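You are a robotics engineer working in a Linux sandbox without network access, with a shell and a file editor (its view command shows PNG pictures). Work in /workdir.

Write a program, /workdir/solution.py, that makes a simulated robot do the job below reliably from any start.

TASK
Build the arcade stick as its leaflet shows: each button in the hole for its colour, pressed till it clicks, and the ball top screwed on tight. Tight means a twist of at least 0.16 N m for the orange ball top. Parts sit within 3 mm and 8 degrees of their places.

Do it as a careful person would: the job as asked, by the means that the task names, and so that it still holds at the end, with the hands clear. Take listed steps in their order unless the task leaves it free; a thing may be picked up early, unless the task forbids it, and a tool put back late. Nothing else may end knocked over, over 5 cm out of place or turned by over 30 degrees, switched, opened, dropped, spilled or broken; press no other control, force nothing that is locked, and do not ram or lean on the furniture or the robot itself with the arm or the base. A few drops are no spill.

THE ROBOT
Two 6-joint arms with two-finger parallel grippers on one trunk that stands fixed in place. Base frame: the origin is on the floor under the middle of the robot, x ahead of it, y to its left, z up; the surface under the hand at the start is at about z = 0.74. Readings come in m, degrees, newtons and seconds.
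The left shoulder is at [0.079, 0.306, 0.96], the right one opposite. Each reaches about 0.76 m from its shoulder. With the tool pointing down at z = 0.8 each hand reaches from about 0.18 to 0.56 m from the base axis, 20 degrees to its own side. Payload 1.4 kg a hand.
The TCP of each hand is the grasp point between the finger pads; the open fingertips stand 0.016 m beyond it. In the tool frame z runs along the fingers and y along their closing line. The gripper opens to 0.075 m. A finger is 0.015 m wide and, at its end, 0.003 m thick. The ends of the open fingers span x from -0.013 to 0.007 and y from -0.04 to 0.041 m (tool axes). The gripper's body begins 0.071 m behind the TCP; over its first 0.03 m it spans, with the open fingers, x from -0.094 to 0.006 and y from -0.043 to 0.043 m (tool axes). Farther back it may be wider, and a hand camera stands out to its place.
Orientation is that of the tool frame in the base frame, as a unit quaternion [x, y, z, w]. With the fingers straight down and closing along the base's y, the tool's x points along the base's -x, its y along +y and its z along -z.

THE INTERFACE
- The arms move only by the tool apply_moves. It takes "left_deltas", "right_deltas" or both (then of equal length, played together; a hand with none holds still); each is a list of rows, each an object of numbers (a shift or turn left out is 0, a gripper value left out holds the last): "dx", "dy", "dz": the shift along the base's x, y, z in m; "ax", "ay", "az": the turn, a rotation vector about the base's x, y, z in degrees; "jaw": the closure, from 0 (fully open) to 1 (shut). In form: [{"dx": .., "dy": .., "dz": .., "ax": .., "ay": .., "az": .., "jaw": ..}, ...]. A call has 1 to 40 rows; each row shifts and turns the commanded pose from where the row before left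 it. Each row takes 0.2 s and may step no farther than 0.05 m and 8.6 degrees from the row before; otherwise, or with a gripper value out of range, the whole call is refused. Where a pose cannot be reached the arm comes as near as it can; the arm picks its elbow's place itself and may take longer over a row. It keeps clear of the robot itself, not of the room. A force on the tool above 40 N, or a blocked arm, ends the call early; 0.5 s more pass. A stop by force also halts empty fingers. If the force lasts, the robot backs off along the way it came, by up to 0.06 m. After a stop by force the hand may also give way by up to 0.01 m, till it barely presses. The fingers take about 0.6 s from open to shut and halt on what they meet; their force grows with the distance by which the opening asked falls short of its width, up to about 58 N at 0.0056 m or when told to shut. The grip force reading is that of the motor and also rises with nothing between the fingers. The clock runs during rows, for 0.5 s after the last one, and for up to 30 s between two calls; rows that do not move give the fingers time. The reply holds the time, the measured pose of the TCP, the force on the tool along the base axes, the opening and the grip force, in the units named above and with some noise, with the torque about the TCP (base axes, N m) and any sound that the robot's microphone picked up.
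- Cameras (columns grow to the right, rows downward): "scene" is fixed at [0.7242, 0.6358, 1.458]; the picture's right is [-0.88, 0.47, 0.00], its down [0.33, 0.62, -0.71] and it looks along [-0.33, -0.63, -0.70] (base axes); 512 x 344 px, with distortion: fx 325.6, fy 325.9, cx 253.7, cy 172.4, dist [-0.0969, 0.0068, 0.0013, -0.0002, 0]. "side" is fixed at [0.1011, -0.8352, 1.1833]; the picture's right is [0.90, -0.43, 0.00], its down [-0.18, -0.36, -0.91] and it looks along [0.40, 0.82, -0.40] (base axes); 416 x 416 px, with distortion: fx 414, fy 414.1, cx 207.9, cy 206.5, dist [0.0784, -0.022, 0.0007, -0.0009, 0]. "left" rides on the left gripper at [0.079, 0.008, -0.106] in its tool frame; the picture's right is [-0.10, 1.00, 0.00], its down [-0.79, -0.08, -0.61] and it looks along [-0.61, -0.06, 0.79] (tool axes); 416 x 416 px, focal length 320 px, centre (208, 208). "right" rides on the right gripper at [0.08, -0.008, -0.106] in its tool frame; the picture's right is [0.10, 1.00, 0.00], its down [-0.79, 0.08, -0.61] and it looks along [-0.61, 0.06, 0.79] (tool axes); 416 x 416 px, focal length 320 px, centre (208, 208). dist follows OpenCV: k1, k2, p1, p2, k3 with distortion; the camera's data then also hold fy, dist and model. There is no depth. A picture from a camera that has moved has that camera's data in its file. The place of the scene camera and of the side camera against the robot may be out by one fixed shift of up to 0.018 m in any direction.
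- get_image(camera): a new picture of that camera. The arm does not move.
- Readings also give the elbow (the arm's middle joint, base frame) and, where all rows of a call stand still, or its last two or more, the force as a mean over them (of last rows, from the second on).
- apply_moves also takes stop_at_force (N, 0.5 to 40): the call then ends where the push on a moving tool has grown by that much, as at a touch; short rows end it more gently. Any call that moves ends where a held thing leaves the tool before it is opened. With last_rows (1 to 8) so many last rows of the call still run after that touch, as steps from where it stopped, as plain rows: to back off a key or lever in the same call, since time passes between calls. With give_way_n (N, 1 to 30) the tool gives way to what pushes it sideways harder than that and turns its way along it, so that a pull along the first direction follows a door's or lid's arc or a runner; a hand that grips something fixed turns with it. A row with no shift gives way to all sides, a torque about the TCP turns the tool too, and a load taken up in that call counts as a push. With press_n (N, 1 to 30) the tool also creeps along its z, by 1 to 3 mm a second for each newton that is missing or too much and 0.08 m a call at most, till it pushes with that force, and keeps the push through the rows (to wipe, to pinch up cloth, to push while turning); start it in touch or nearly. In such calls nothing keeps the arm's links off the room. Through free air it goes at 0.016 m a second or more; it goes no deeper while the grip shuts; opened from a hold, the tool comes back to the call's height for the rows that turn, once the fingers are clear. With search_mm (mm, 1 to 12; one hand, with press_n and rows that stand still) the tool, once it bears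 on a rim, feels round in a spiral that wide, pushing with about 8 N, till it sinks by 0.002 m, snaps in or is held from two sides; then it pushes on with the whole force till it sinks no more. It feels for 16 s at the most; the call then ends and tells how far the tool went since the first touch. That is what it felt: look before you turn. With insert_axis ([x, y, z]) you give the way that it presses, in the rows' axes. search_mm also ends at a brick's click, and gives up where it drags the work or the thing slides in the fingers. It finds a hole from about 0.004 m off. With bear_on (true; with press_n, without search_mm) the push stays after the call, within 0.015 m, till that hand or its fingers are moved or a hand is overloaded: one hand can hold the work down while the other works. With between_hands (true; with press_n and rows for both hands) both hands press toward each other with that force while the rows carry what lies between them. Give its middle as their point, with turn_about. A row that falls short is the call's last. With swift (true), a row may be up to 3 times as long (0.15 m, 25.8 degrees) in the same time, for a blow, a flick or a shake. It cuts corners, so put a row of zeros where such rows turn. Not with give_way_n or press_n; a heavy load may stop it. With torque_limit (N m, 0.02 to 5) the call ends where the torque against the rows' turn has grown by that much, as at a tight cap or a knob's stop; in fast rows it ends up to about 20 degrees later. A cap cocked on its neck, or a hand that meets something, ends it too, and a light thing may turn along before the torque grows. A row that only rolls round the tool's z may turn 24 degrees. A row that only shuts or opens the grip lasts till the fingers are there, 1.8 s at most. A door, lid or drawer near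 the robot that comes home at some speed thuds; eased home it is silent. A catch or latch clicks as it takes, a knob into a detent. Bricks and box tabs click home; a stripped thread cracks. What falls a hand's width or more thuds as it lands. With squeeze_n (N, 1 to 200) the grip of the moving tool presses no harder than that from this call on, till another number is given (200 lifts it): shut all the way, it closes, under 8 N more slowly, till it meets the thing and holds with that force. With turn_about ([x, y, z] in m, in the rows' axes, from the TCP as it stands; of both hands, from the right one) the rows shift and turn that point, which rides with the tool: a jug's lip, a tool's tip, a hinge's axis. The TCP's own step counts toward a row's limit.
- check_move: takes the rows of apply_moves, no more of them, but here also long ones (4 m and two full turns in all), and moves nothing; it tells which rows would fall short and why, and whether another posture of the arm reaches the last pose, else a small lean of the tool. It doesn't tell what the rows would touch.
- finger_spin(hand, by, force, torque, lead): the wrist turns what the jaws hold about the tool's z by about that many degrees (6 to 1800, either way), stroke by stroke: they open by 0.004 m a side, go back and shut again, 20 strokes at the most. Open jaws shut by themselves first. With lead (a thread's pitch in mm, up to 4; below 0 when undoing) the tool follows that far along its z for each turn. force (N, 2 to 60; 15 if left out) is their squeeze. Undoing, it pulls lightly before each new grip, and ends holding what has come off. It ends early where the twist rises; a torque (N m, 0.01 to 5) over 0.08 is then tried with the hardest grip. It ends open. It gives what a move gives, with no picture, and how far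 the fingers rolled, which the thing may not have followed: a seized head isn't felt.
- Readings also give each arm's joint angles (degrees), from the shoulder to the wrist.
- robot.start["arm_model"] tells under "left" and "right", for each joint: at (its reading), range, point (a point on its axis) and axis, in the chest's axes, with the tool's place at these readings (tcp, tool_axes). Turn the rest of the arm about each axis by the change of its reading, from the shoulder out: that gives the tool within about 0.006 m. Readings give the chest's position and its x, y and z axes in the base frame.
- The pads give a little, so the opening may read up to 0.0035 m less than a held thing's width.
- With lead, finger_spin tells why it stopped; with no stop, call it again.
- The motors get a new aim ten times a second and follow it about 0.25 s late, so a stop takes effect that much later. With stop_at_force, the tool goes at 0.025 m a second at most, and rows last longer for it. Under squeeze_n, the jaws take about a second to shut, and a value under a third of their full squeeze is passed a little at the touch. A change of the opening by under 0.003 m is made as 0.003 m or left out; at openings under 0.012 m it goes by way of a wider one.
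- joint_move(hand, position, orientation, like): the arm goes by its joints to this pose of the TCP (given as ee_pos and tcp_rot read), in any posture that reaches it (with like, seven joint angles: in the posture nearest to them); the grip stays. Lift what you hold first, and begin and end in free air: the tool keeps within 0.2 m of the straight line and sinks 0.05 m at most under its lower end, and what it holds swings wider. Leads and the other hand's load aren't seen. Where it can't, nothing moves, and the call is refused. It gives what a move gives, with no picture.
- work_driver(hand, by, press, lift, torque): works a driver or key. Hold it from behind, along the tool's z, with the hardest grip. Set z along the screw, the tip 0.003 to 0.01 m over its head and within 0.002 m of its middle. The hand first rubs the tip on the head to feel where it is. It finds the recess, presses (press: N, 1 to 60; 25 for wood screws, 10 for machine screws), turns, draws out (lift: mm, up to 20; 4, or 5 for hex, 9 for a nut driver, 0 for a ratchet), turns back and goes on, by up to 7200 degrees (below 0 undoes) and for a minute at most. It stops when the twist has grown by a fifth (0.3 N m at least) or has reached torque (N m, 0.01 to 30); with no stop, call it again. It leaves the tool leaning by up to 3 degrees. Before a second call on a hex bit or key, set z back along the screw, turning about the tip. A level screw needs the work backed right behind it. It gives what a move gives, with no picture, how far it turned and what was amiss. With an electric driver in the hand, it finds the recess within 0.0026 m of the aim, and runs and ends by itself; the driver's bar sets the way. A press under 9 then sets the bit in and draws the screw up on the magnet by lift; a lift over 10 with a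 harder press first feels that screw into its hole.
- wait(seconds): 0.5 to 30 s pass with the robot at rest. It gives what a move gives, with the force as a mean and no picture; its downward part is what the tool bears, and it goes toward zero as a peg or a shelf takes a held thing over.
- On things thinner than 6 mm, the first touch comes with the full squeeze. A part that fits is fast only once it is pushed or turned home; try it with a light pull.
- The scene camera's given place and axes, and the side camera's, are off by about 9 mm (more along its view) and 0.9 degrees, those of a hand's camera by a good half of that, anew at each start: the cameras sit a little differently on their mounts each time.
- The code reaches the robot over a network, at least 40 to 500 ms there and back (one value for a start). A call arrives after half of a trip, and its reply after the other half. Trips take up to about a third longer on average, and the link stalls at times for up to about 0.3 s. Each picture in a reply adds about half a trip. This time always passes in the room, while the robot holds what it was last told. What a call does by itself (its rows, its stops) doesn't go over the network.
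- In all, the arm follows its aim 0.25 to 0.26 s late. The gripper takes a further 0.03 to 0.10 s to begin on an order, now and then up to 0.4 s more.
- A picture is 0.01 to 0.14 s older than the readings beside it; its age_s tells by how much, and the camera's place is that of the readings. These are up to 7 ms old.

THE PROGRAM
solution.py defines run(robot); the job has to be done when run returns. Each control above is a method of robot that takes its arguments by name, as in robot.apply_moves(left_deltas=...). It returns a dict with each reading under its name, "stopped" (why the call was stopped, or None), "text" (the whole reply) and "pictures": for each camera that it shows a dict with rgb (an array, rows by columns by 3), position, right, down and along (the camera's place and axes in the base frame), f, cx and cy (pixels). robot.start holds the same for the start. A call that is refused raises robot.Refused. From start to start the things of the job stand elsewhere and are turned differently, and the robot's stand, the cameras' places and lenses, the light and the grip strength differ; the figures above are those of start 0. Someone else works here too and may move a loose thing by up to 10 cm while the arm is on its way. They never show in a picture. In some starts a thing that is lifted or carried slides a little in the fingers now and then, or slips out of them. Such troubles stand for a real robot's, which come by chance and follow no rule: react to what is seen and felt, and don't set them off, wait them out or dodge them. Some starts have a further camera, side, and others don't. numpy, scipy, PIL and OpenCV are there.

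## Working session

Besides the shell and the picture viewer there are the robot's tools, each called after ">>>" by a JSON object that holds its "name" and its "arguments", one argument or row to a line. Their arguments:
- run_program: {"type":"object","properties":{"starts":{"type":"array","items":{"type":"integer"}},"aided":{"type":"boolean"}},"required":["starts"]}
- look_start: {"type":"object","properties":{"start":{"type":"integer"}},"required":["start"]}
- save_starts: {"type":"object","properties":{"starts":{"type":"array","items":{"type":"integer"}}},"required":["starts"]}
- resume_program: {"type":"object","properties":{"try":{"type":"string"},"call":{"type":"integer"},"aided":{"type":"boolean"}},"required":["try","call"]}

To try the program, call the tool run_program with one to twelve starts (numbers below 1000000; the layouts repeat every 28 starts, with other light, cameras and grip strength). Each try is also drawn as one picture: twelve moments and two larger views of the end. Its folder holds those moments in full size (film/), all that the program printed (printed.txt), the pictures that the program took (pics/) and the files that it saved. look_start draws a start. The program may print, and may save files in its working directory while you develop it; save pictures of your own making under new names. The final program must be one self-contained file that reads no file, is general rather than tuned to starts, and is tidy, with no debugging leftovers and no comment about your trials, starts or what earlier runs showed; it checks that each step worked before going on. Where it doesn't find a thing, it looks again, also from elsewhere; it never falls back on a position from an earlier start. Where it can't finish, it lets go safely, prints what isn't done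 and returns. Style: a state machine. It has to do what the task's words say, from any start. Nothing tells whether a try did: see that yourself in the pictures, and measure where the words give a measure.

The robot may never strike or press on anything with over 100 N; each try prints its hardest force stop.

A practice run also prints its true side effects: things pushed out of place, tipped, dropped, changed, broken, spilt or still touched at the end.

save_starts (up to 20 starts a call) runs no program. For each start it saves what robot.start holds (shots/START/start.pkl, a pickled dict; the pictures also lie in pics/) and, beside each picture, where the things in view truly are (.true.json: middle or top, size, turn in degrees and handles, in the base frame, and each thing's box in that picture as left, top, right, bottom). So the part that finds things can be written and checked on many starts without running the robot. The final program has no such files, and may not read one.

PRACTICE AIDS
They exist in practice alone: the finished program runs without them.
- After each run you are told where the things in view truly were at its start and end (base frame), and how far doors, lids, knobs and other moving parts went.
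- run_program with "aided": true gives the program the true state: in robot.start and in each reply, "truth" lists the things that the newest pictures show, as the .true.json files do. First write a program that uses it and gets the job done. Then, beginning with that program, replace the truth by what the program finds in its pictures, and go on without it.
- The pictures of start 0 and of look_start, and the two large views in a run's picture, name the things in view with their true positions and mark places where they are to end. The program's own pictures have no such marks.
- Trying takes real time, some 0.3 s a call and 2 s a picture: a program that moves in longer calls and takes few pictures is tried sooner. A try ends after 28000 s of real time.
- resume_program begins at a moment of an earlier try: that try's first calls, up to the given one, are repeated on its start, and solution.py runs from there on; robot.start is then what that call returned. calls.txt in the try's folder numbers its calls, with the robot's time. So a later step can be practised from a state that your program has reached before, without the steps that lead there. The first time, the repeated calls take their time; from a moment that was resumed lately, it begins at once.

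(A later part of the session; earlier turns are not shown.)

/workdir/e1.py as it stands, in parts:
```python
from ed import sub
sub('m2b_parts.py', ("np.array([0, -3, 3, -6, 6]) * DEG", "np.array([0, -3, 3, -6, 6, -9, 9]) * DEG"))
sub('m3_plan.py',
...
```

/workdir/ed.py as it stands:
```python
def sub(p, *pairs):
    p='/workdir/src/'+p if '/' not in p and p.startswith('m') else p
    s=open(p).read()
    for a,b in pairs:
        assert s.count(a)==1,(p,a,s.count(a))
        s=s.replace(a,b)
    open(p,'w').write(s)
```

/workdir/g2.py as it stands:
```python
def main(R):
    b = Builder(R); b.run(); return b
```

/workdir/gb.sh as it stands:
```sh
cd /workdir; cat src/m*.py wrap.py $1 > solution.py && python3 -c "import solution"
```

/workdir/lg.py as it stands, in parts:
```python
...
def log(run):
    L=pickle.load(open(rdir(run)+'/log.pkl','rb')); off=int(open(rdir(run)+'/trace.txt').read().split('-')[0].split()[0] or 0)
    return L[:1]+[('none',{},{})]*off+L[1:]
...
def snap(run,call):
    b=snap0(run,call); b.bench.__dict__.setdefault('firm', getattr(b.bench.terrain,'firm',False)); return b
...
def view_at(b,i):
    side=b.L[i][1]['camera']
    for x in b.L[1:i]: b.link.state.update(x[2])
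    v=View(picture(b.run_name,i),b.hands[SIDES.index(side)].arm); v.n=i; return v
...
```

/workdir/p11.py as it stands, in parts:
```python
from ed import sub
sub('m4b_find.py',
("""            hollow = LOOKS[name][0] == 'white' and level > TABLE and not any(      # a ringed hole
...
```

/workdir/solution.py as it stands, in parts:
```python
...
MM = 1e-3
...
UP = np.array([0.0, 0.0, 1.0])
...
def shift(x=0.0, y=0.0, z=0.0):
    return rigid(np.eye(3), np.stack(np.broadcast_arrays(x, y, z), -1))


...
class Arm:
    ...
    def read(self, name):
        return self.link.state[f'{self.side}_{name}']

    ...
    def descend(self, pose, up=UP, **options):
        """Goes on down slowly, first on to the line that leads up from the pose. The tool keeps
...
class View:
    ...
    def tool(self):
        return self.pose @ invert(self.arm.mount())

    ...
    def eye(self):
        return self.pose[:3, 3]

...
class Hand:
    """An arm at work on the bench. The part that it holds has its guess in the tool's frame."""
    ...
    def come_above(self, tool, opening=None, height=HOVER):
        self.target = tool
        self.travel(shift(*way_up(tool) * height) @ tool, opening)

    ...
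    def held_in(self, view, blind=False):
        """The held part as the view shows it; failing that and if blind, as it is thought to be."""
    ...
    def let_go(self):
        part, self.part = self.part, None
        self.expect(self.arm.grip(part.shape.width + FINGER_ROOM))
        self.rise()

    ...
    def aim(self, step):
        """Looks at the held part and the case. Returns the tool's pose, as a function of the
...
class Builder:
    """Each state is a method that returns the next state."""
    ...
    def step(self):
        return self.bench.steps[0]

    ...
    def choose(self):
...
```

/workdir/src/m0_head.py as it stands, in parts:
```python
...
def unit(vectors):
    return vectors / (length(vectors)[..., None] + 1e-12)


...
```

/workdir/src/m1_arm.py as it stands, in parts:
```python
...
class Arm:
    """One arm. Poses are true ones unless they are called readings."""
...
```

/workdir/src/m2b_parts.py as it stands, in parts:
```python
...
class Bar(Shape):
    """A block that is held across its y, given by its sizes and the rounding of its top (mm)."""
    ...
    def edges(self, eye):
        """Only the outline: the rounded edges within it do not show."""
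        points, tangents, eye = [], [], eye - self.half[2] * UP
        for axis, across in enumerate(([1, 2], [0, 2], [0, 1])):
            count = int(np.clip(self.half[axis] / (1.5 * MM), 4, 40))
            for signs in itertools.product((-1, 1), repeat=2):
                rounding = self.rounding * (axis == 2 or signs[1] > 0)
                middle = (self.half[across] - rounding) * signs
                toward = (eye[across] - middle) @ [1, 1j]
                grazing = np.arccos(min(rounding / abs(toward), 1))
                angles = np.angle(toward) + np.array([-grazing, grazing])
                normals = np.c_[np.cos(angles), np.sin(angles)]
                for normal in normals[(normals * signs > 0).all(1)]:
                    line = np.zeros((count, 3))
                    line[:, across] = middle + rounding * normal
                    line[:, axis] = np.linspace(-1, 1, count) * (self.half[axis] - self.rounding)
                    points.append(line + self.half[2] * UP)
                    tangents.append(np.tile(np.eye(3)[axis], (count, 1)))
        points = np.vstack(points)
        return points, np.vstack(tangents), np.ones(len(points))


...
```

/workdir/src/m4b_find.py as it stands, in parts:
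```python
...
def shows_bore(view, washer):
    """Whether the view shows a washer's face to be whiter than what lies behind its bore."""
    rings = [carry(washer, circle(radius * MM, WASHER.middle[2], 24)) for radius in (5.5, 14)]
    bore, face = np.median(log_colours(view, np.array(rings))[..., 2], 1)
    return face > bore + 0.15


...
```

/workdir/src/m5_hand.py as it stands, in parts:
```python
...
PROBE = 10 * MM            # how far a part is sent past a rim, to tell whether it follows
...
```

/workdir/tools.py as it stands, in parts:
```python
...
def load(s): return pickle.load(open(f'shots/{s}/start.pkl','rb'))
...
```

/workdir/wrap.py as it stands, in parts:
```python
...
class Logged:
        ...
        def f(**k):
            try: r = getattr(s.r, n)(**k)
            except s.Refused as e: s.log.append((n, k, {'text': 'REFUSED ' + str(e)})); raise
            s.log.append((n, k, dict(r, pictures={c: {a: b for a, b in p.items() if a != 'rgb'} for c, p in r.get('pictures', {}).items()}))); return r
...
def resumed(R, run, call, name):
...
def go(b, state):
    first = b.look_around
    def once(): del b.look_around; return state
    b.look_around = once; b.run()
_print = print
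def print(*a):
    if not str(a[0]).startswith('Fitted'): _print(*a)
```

```bash
cd /workdir && python3 - <<'E'
from ed import sub
sub('m4b_find.py',
("""    return face > bore + 0.15
""","""    return face > bore + 0.15 and abs(unit(view.eye - washer[:3, 3]) @ washer[:3, 2]) > 0.25
"""))
E
sed -n 90,140p wrap.py; for r in 070_start298 070_start301 070_start304 070_start306 075_start313 075_start314; do echo $r; grep -v colour runs/$r/trace.txt | grep -A5 "=== dust washer" | head -6 | cut -c1-120; done; python3 lg.py calls 075_start314 540 556 | cut -c1-200;  grep -v colour runs/075_start314/trace.txt | tail -22 | cut -c1-160
```

```text
        b = main(R)
    finally:
        R.dump(); pickle.dump(FITS, open('fits.pkl', 'wb')); pickle.dump(SNAPS, open('snaps.pkl', 'wb')); open('trace.txt', 'w').write('\n'.join(TRACE) + '\n')
def resumed(R, run, call, name):
    S = pickle.load(open(f'/workdir/runs/{run}/snaps.pkl', 'rb')); first = pickle.load(open(f'/workdir/runs/{run}/log.pkl', 'rb'))[0][2]
    now = R.start; R.start = {**first, **now, 'pictures': first['pictures']}; R.log[0] = ('start', None, R.start); R.off = call
    b = Builder.__new__(Builder); link = Link(R); b.__dict__.update(thaw(S[call, name], link))
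    if b.bench.terrain is not None: b.bench.terrain = thaw(S['terrain', b.bench.terrain], link); del b.bench.terrain.key; t = b.bench.terrain; t.bounds = np.r_[MAP_CORNER, TABLE] + np.outer([0, 2 * CELL], t.field.shape)
    b.bench.__dict__.setdefault('firm', getattr(b.bench.terrain, 'firm', False))
    if b.bench.rack is not None and b.bench.rack.ndim == 1: b.bench.rack = shift(*b.bench.rack)
    for h in b.hands: h.__dict__.setdefault('target', None); h.arm.__dict__.setdefault('gains', np.ones(3))
    return b
def go(b, state):
    first = b.look_around
    def once(): del b.look_around; return state
    b.look_around = once; b.run()
_print = print
def print(*a):
    if not str(a[0]).startswith('Fitted'): _print(*a)
070_start298
412-412 choose 0s  === dust washer 
412-416 study 4s 0.07/1.6 0.03/1.7 0.10/1.5 0.04/2.2 0.04/3.4 0.05/2.0 
416-416 plan 1s  left cost 12.1 lean 30 direct
416-425 pick 5s 0.78/1.2 0.79/1.4 0.77/1.4 
425-433 bring 7s 0.73/0.4 0.73/0.2 0.73/0.2 
433-434 inspect 1s 0.70/0.8 0.70/1.6 
070_start301
392-392 choose 0s  === dust washer 
392-396 study 8s 0.73/2.6 0.81/2.1 0.73/2.8 0.81/2.3 0.14/1.8 0.09/1.0 
396-396 plan 5s  left cost 2.9 lean 0 direct
396-405 pick 6s 0.92/0.4 0.89/0.8 0.76/0.6 
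405-415 bring 11s 0.42/4.6 0.78/1.9 0.78/1.8 
415-416 inspect 2s 0.90/2.0 0.90/2.1 
070_start304
426-426 choose 0s  === dust washer 
426-430 study 5s 0.05/1.2 0.10/1.9 0.05/1.5 0.10/1.0 0.02/0.7 0.09/2.0 
430-430 plan 2s  left cost 12.0 lean 30 direct
430-439 pick 5s 0.75/0.6 0.72/1.4 0.75/1.3 
439-447 bring 5s 0.61/1.0 0.61/0.8 0.61/0.7 
447-448 inspect 2s 0.71/1.4 0.71/1.7 
070_start306
394-394 choose 0s  === dust washer 
394-400 study 8s 0.01/1.4 0.07/1.0 0.02/0.9 0.07/2.5 0.02/2.3 0.02/3.9 
400-400 plan 3s  left cost 5.4 lean 5 direct
400-409 pick 4s 0.94/0.3 0.91/0.4 0.89/1.4 
409-427 bring 25s 0.27/4.8 0.89/2.6 0.89/2.6 0.90/0.6 0.90/0.5 0.90/0.5 
427-428 inspect 1s 0.75/1.7 0.75/2.0 
075_start313
404-404 choose 0s  === dust washer 
404-410 study 9s 0.06/0.7 0.02/1.6 0.08/2.3 -0.04/1.7 0.09/1.7 -0.04/1.1 
410-410 plan 1s  left cost 6.4 lean 10 direct
410-421 pick 7s 0.93/0.9 0.91/1.4 0.93/0.8 0.93/1.0 
421-447 bring 66s 0.39/4.1 0.83/1.3 0.83/1.3 0.83/0.2 0.83/0.2 0.83/0.2 SETBACK the dust washer does not go in
447-448 recover 1s  
075_start314
412-412 choose 0s  === dust washer 
412-418 study 7s 0.12/2.3 0.27/4.2 0.12/2.8 0.24/1.5 0.10/2.4 0.12/4.1 
418-418 plan 1s  left cost 6.2 lean 10 direct
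418-427 pick 5s 0.92/0.6 0.95/0.8 0.94/0.7 
427-435 bring 8s 0.86/0.7 0.86/0.4 0.86/0.4 
435-436 inspect 1s 0.81/1.6 0.81/1.9 
540 l 13 d [  6.1  -0.5 -31.1]  p [324.5 302.4 773.8] F [0.1, -0.3, 0.4] Tz 0.01 w 51.7
541 get_image
542 l 7 d [  2.1   1.7 -17.3]  p [328.  303.9 757.5] F [1.1, -0.4, 0.1] Tz 0.02 w 51.7
543 get_image
544 l 1 d [2.5 1.5 0.4]  p [327.5 304.5 756.6] F [-0.4, -0.1, 0.0] Tz 0.01 w 51.7
545 l 1 d [0. 0. 0.] jaw 1.00 p [327.9 304.9 756.7] F [-0.1, -0.4, -0.3] Tz 0.02 w 39.4
546 l 6 d [-9.5 -2.2 48.4]  p [315.7 304.4 802.3] F [0.8, 0.3, -1.7] Tz -0.01 w 39.4
547 l 40 d [   7.9 -363.1  154.1]  p [326.6 -57.4 955.5] F [-2.6, 0.7, -1.9] Tz 0.03 w 39.4
548 l 13 d [  56.8  -82.2 -111.6]  p [ 382.7 -138.2  843. ] F [-0.2, 0.9, -0.7] Tz 0.0 w 39.4
549 l 4 d [ 0.4 -5.5 -7.7]  p [ 385.  -145.   837.5] F [-0.3, 1.7, -0.7] Tz -0.03 w 39.4
550 get_image
551 l 3 d [ 1.8  4.1 22.7]  p [ 384.8 -141.4  854.9] F [-2.0, 1.8, -1.8] Tz 0.0 w 39.4
552 l 2 d [ -2.2   1.4 -15. ]  p [ 384.1 -139.7  841.8] F [2.6, -1.8, -0.8] Tz 0.03 w 39.4
553 l 3 d [-1.  -4.  -6.5]  p [ 381.8 -144.8  835.3] F [3.1, -2.7, -1.3] Tz 0.0 w 39.4
554 get_image
555 l 4 d [ 0.3  2.8 33.5]  p [ 382.  -142.8  871.3] F [0.1, 0.0, -1.3] Tz -0.01 w 39.4
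556 l 28 d [-114.7   54.4  -66. ]  p [267.9 -85.4 803.8] F [-0.3, -0.9, -1.2] Tz 0.0 w 39.4
457-465 bring 7s 0.74/1.4 0.74/0.4 0.74/0.4 
465-466 inspect 1s 0.75/0.5 0.75/1.0 
519    stop stopped in row 12 (right hand): the torque grew by the amoun [(-91.0, 0.74), (92.0, 0.828)]
526    stop stopped in row 4 (right hand): the torque grew by the amount [(-91.0, 0.74), (93.0, 0.828)]
466-530 screw 103s 0.75/0.5 0.75/2.5 
530-530 choose 0s  === palm rest 
530-537 study 6s 0.55/2.5 0.38/1.0 0.39/0.5 0.36/0.9 0.36/1.5 0.33/1.4 
537-537 plan 16s  left cost 15.1 lean 25 direct
537-546 pick 8s 0.82/0.7 0.61/0.5 0.68/0.4 
546-550 bring 7s 0.82/0.9 0.82/0.7 SETBACK need at least one array to concatenate
550-551 recover 1s  
551-554 bring 2s 0.84/1.0 0.84/0.7 SETBACK need at least one array to concatenate
554-555 recover 1s  
555-561 put_aside 8s 0.69/0.6 0.69/0.6 0.69/0.6 
561-565 reassess 4s  
565-565 choose 0s  === palm rest 
565-569 study 3s 0.46/1.4 0.65/1.1 0.48/1.8 0.61/0.8 0.44/1.5 0.56/0.7 
569-569 plan 0s  right cost 7.7 lean 0 direct
569-578 pick 7s 0.75/0.6 0.71/1.3 0.70/1.9 
578-588 bring 16s 0.82/0.7 0.83/0.5 0.83/0.5 
588-595 inspect 7s 0.76/0.4 0.63/2.7 0.51/0.1 0.50/2.1 0.40/1.0 0.44/2.8 
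595-600 finish 3s  
```

```bash
cd /workdir && python3 - <<'E'
from ed import sub
sub('m2b_parts.py',
("""        points, tangents, eye = [], [], eye - self.half[2] * UP
""","""        points, tangents, eye = [np.zeros((0, 3))], [np.zeros((0, 3))], eye - self.half[2] * UP
"""))
s=open('wrap.py').read()
s=s.replace("h.arm.__dict__.setdefault('gains', np.ones(3))\n","h.arm.__dict__.setdefault('gains', np.ones(3)); h.arm.__dict__.setdefault('offset_equations', 0.1 * np.eye(6, 7))\n")
open('wrap.py','w').write(s)
E
cat > t166.py <<'E'
from lg import *
b=snap('075_start314',546); hand=b.hands[0]
for i in (550,554):
    v=view_at(b,i); f=hand.held_in(v); print(f.score,f.surprise)
E
python3 t166.py
cat > g9.py <<'E'
JOBS = [('070_start298', 425), ('070_start301', 405), ('070_start304', 439), ('070_start306', 409), ('075_start314', 427), ('075_start313', 421)]
def main(R):
    def off(job):
        L = pickle.load(open(f'/workdir/runs/{job[0]}/log.pkl', 'rb'))
        return abs([x[2]['clock'] for x in L[:job[1] + 1] if 'clock' in x[2]][-1] - R.start['clock'])
    run, call = min(JOBS, key=off)
    b = resumed(R, run, call, 'bring'); last = b.progress + 1; choose = Builder.choose
    Builder.choose = lambda s: None if s.progress >= last else choose(s)
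    insert = Hand.insert; rng = np.random.default_rng(call)
    def hang(s, step, tool):
        Hand.insert = insert; arm, top = s.arm, step.rims[0]
        s.come_above(tool, height=top - step.release + 25 * MM); arm.descend(shift(z=top - step.release + 12 * MM) @ tool)
        tool_at = s.aim(step); side = unit(tool[:3, 0] * [1, 1, 0]) * rng.choice([-1, 1]) * 3 * MM
        arm.descend(shift(*side) @ tool_at(top + 5 * MM)); arm.descend(shift(*side) @ tool_at(top - 4 * MM)); s.let_go()
        _print('HUNG', [(t['centre'], t['tilt']) for t in R.get_image(camera=arm.side)['truth'] if 'washer' in t['name']])
    Hand.insert = hang
    go(b, b.bring); return b
E
python3 lint.py; sh gb.sh g9.py; tail -3 solution.py | cut -c1-100
```

```text
0.8248354984541509 0.9367008733619099
0.8415726182961042 0.9587118705139207
unused globals {'button_step', '_', 'run'}
unused attrs set()
unused methods set()
long [] trailing [] lines 2904 blank3 0
        _print('HUNG', [(t['centre'], t['tilt']) for t in R.get_image(camera=arm.side)['truth'] if '
    Hand.insert = hang
    go(b, b.bring); return b
```

>>> {"name": "resume_program", "arguments": {
  "try": "070_start301",
  "call": 405,
  "aided": true
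}}

```text
start 301: the program ran to its end; ended at 1006 s after 50 calls; force stops 0; side effects: none; picture: runs/076_start301/film.png
truly, at the start (base frame, m): grey arcade stick case middle [0.365, 0.374, 0.789], turned -41.0 degrees; black shaft cover middle [0.314, 0.648, 0.755], turned -115.0 degrees; white dust washer middle [0.213, 0.618, 0.755], turned -21.0 degrees; wooden palm rest middle [0.168, 0.795, 0.748], turned 38.0 degrees; red arcade button middle [0.535, 0.258, 0.756], turned -37.0 degrees; yellow arcade button middle [0.158, 0.465, 0.756], turned -17.0 degrees; green arcade button middle [0.234, 0.234, 0.756], turned -64.0 degrees; blue arcade button middle [0.432, 0.117, 0.756], turned -94.0 degrees; green arcade button middle [-0.02, 0.569, 0.756], turned -46.0 degrees; blue arcade button middle [0.479, 0.474, 0.756], turned -63.0 degrees; red arcade button middle [0.599, 0.296, 0.756], turned -5.0 degrees; yellow arcade button middle [0.181, 0.309, 0.756], turned 46.0 degrees; small white arcade button middle [0.519, 0.077, 0.756], turned -131.0 degrees; small purple arcade button middle [0.419, 0.56, 0.756], turned 179.0 degrees; orange ball top middle [0.292, 0.552, 0.757], turned 124.0 degrees; lever parts board middle [0.203, 0.592, 0.747], turned -21.0 degrees
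truly, at the end (base frame, m): grey arcade stick case middle [0.383, 0.383, 0.789], turned -48.0 degrees; black shaft cover middle [0.331, 0.463, 0.811], turned -138.0 degrees; white dust washer middle [0.331, 0.463, 0.797], turned 10.0 degrees; wooden palm rest middle [0.168, 0.795, 0.748], turned 38.0 degrees; red arcade button middle [0.429, 0.32, 0.791], turned -24.0 degrees; yellow arcade button middle [0.45, 0.284, 0.791], turned -167.0 degrees; green arcade button middle [0.46, 0.348, 0.791], turned -1.0 degrees; blue arcade button middle [0.401, 0.35, 0.791], turned -58.0 degrees; green arcade button middle [0.365, 0.373, 0.791], turned -140.0 degrees; blue arcade button middle [0.481, 0.312, 0.791], turned -109.0 degrees; red arcade button middle [0.397, 0.401, 0.791], turned 7.0 degrees; yellow arcade button middle [0.433, 0.378, 0.791], turned 16.0 degrees; small white arcade button middle [0.358, 0.527, 0.791], turned -176.0 degrees; small purple arcade button middle [0.401, 0.479, 0.791], turned 107.0 degrees; orange ball top middle [0.292, 0.552, 0.757], turned 124.0 degrees; lever parts board middle [0.203, 0.592, 0.747], turned -21.0 degrees
HUNG [([0.333, 0.464, 0.825], 47)]
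Setback: the dust washer is not in its seat.
calls 453 clock 1005 real 49 MB [145] setbacks {2: 1, 11: 1} off: ['ball top 130/115', 'palm rest 492/0']; worst of the rest 1.6 []
```

>>> {"name": "resume_program", "arguments": {
  "try": "070_start298",
  "call": 425,
  "aided": true
}}

```text
start 298: the program ran to its end; ended at 1159 s after 44 calls; force stops 0; side effects: none; picture: runs/077_start298/film.png
truly, at the start (base frame, m): grey arcade stick case middle [0.368, 0.06, 0.789], turned 169.0 degrees; black shaft cover middle [0.664, 0.171, 0.755], turned -9.0 degrees; white dust washer middle [0.659, 0.339, 0.755], turned -92.0 degrees; wooden palm rest middle [0.43, 0.453, 0.748], turned -177.0 degrees; red arcade button middle [0.649, -0.193, 0.756], turned 28.0 degrees; yellow arcade button middle [0.195, 0.244, 0.756], turned 122.0 degrees; green arcade button middle [0.647, -0.113, 0.756], turned -53.0 degrees; blue arcade button middle [0.444, -0.221, 0.756], turned -118.0 degrees; green arcade button middle [0.483, 0.359, 0.756], turned 4.0 degrees; blue arcade button middle [0.52, 0.237, 0.756], turned -47.0 degrees; red arcade button middle [0.62, -0.041, 0.756], turned -165.0 degrees; yellow arcade button middle [0.592, 0.208, 0.756], turned 170.0 degrees; small white arcade button middle [0.342, -0.283, 0.756], turned 48.0 degrees; small purple arcade button middle [0.512, 0.529, 0.756], turned -23.0 degrees; orange ball top middle [0.353, 0.279, 0.756], turned 46.0 degrees; black pickup middle [0.43, -0.39, 0.757], turned -90.0 degrees
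truly, at the end (base frame, m): grey arcade stick case middle [0.368, 0.06, 0.789], turned 169.0 degrees; black shaft cover middle [0.459, 0.027, 0.811], turned -142.0 degrees; white dust washer middle [0.458, 0.026, 0.797], turned -94.0 degrees; wooden palm rest middle [0.43, 0.453, 0.748], turned -177.0 degrees; red arcade button middle [0.294, 0.082, 0.791], turned 125.0 degrees; yellow arcade button middle [0.327, 0.033, 0.791], turned 108.0 degrees; green arcade button middle [0.377, 0.079, 0.791], turned -46.0 degrees; blue arcade button middle [0.335, 0.074, 0.791], turned -79.0 degrees; green arcade button middle [0.286, 0.041, 0.791], turned -55.0 degrees; blue arcade button middle [0.248, 0.056, 0.791], turned -79.0 degrees; red arcade button middle [0.369, 0.037, 0.791], turned -144.0 degrees; yellow arcade button middle [0.255, 0.098, 0.791], turned -120.0 degrees; small white arcade button middle [0.477, -0.039, 0.791], turned -179.0 degrees; small purple arcade button middle [0.413, -0.027, 0.791], turned -93.0 degrees; orange ball top middle [0.353, 0.279, 0.756], turned 46.0 degrees; arcade stick leaflet middle [0.795, -0.001, 0.873], turned -90.0 degrees
HUNG [([0.46, 0.025, 0.825], 46)]
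Setback: the dust washer is not in its seat.
calls 467 clock 1158 real 41 MB [145] setbacks {6: 1, 11: 1} off: ['ball top 287/0', 'palm rest 329/0']; worst of the rest 1.4 []
```

>>> {"name": "resume_program", "arguments": {
  "try": "075_start314",
  "call": 427,
  "aided": true
}}

```text
start 314: the program ran to its end; ended at 1058 s after 48 calls; force stops 0; side effects: none; picture: runs/078_start314/film.png
truly, at the start (base frame, m): grey arcade stick case middle [0.454, -0.121, 0.789], turned -91.0 degrees; black shaft cover middle [0.644, 0.018, 0.755], turned 180.0 degrees; white dust washer middle [0.586, 0.187, 0.755], turned -93.0 degrees; wooden palm rest middle [0.304, 0.296, 0.748], turned 19.0 degrees; red arcade button middle [0.249, -0.067, 0.756], turned 76.0 degrees; yellow arcade button middle [0.54, 0.353, 0.756], turned -49.0 degrees; green arcade button middle [0.533, -0.393, 0.756], turned -41.0 degrees; blue arcade button middle [0.416, -0.358, 0.756], turned 90.0 degrees; green arcade button middle [0.341, 0.135, 0.756], turned -162.0 degrees; blue arcade button middle [0.243, -0.403, 0.756], turned 153.0 degrees; red arcade button middle [0.265, -0.311, 0.756], turned 96.0 degrees; yellow arcade button middle [0.354, 0.074, 0.756], turned -28.0 degrees; small white arcade button middle [0.606, -0.259, 0.756], turned 171.0 degrees; small purple arcade button middle [0.44, 0.125, 0.756], turned -180.0 degrees; orange ball top middle [0.643, 0.242, 0.756], turned 123.0 degrees; black pickup middle [0.43, -0.54, 0.757], turned -90.0 degrees
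truly, at the end (base frame, m): grey arcade stick case middle [0.454, -0.121, 0.789], turned -91.0 degrees; black shaft cover middle [0.471, -0.027, 0.811], turned 164.0 degrees; white dust washer middle [0.472, -0.027, 0.797], turned -38.0 degrees; wooden palm rest middle [0.304, 0.296, 0.748], turned 19.0 degrees; red arcade button middle [0.476, -0.117, 0.791], turned 50.0 degrees; yellow arcade button middle [0.436, -0.239, 0.791], turned -135.0 degrees; green arcade button middle [0.487, -0.199, 0.791], turned -42.0 degrees; blue arcade button middle [0.478, -0.24, 0.791], turned 131.0 degrees; green arcade button middle [0.434, -0.116, 0.791], turned 65.0 degrees; blue arcade button middle [0.445, -0.157, 0.791], turned -172.0 degrees; red arcade button middle [0.445, -0.198, 0.791], turned 113.0 degrees; yellow arcade button middle [0.487, -0.158, 0.791], turned -50.0 degrees; small white arcade button middle [0.533, 0.002, 0.791], turned -152.0 degrees; small purple arcade button middle [0.532, -0.063, 0.791], turned 158.0 degrees; orange ball top middle [0.643, 0.242, 0.756], turned 123.0 degrees; lever parts board middle [0.558, 0.189, 0.747], turned -93.0 degrees
HUNG [([0.47, -0.029, 0.824], 43)]
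Setback: the dust washer is not in its seat.
calls 473 clock 1057 real 45 MB [143] setbacks {0: 1, 11: 1} off: ['ball top 331/0', 'palm rest 426/0']; worst of the rest 1.5 []
```

```bash
cd /workdir
cp -r src old/src_ctx18b; grep -v colour runs/076_start301/trace.txt | cut -c1-110; sh gb.sh g2.py
```

```text
405-414 bring 6s 0.46/4.9 0.76/1.9 0.76/1.8 
414-421 inspect 6s -0.02/1.0 0.75/2.0 0.32/3.1 0.55/1.9 0.21/1.3 0.61/2.1 SETBACK the dust washer is not in it
421-424 recover 1s  
424-426 reassess 2s  
426-433 search 6s 0.06/1.2 0.32/1.9 0.19/1.5 0.60/2.5 0.22/2.0 0.47/2.3 
433-433 choose 0s  === dust washer 
433-433 plan 5s  left cost 8.4 lean 16 direct
433-442 pick 7s 0.77/1.9 0.73/1.5 0.72/1.1 
442-452 bring 15s 0.69/2.5 0.70/2.0 0.70/2.0 
452-453 inspect 1s 0.76/0.6 0.29/4.3 
```

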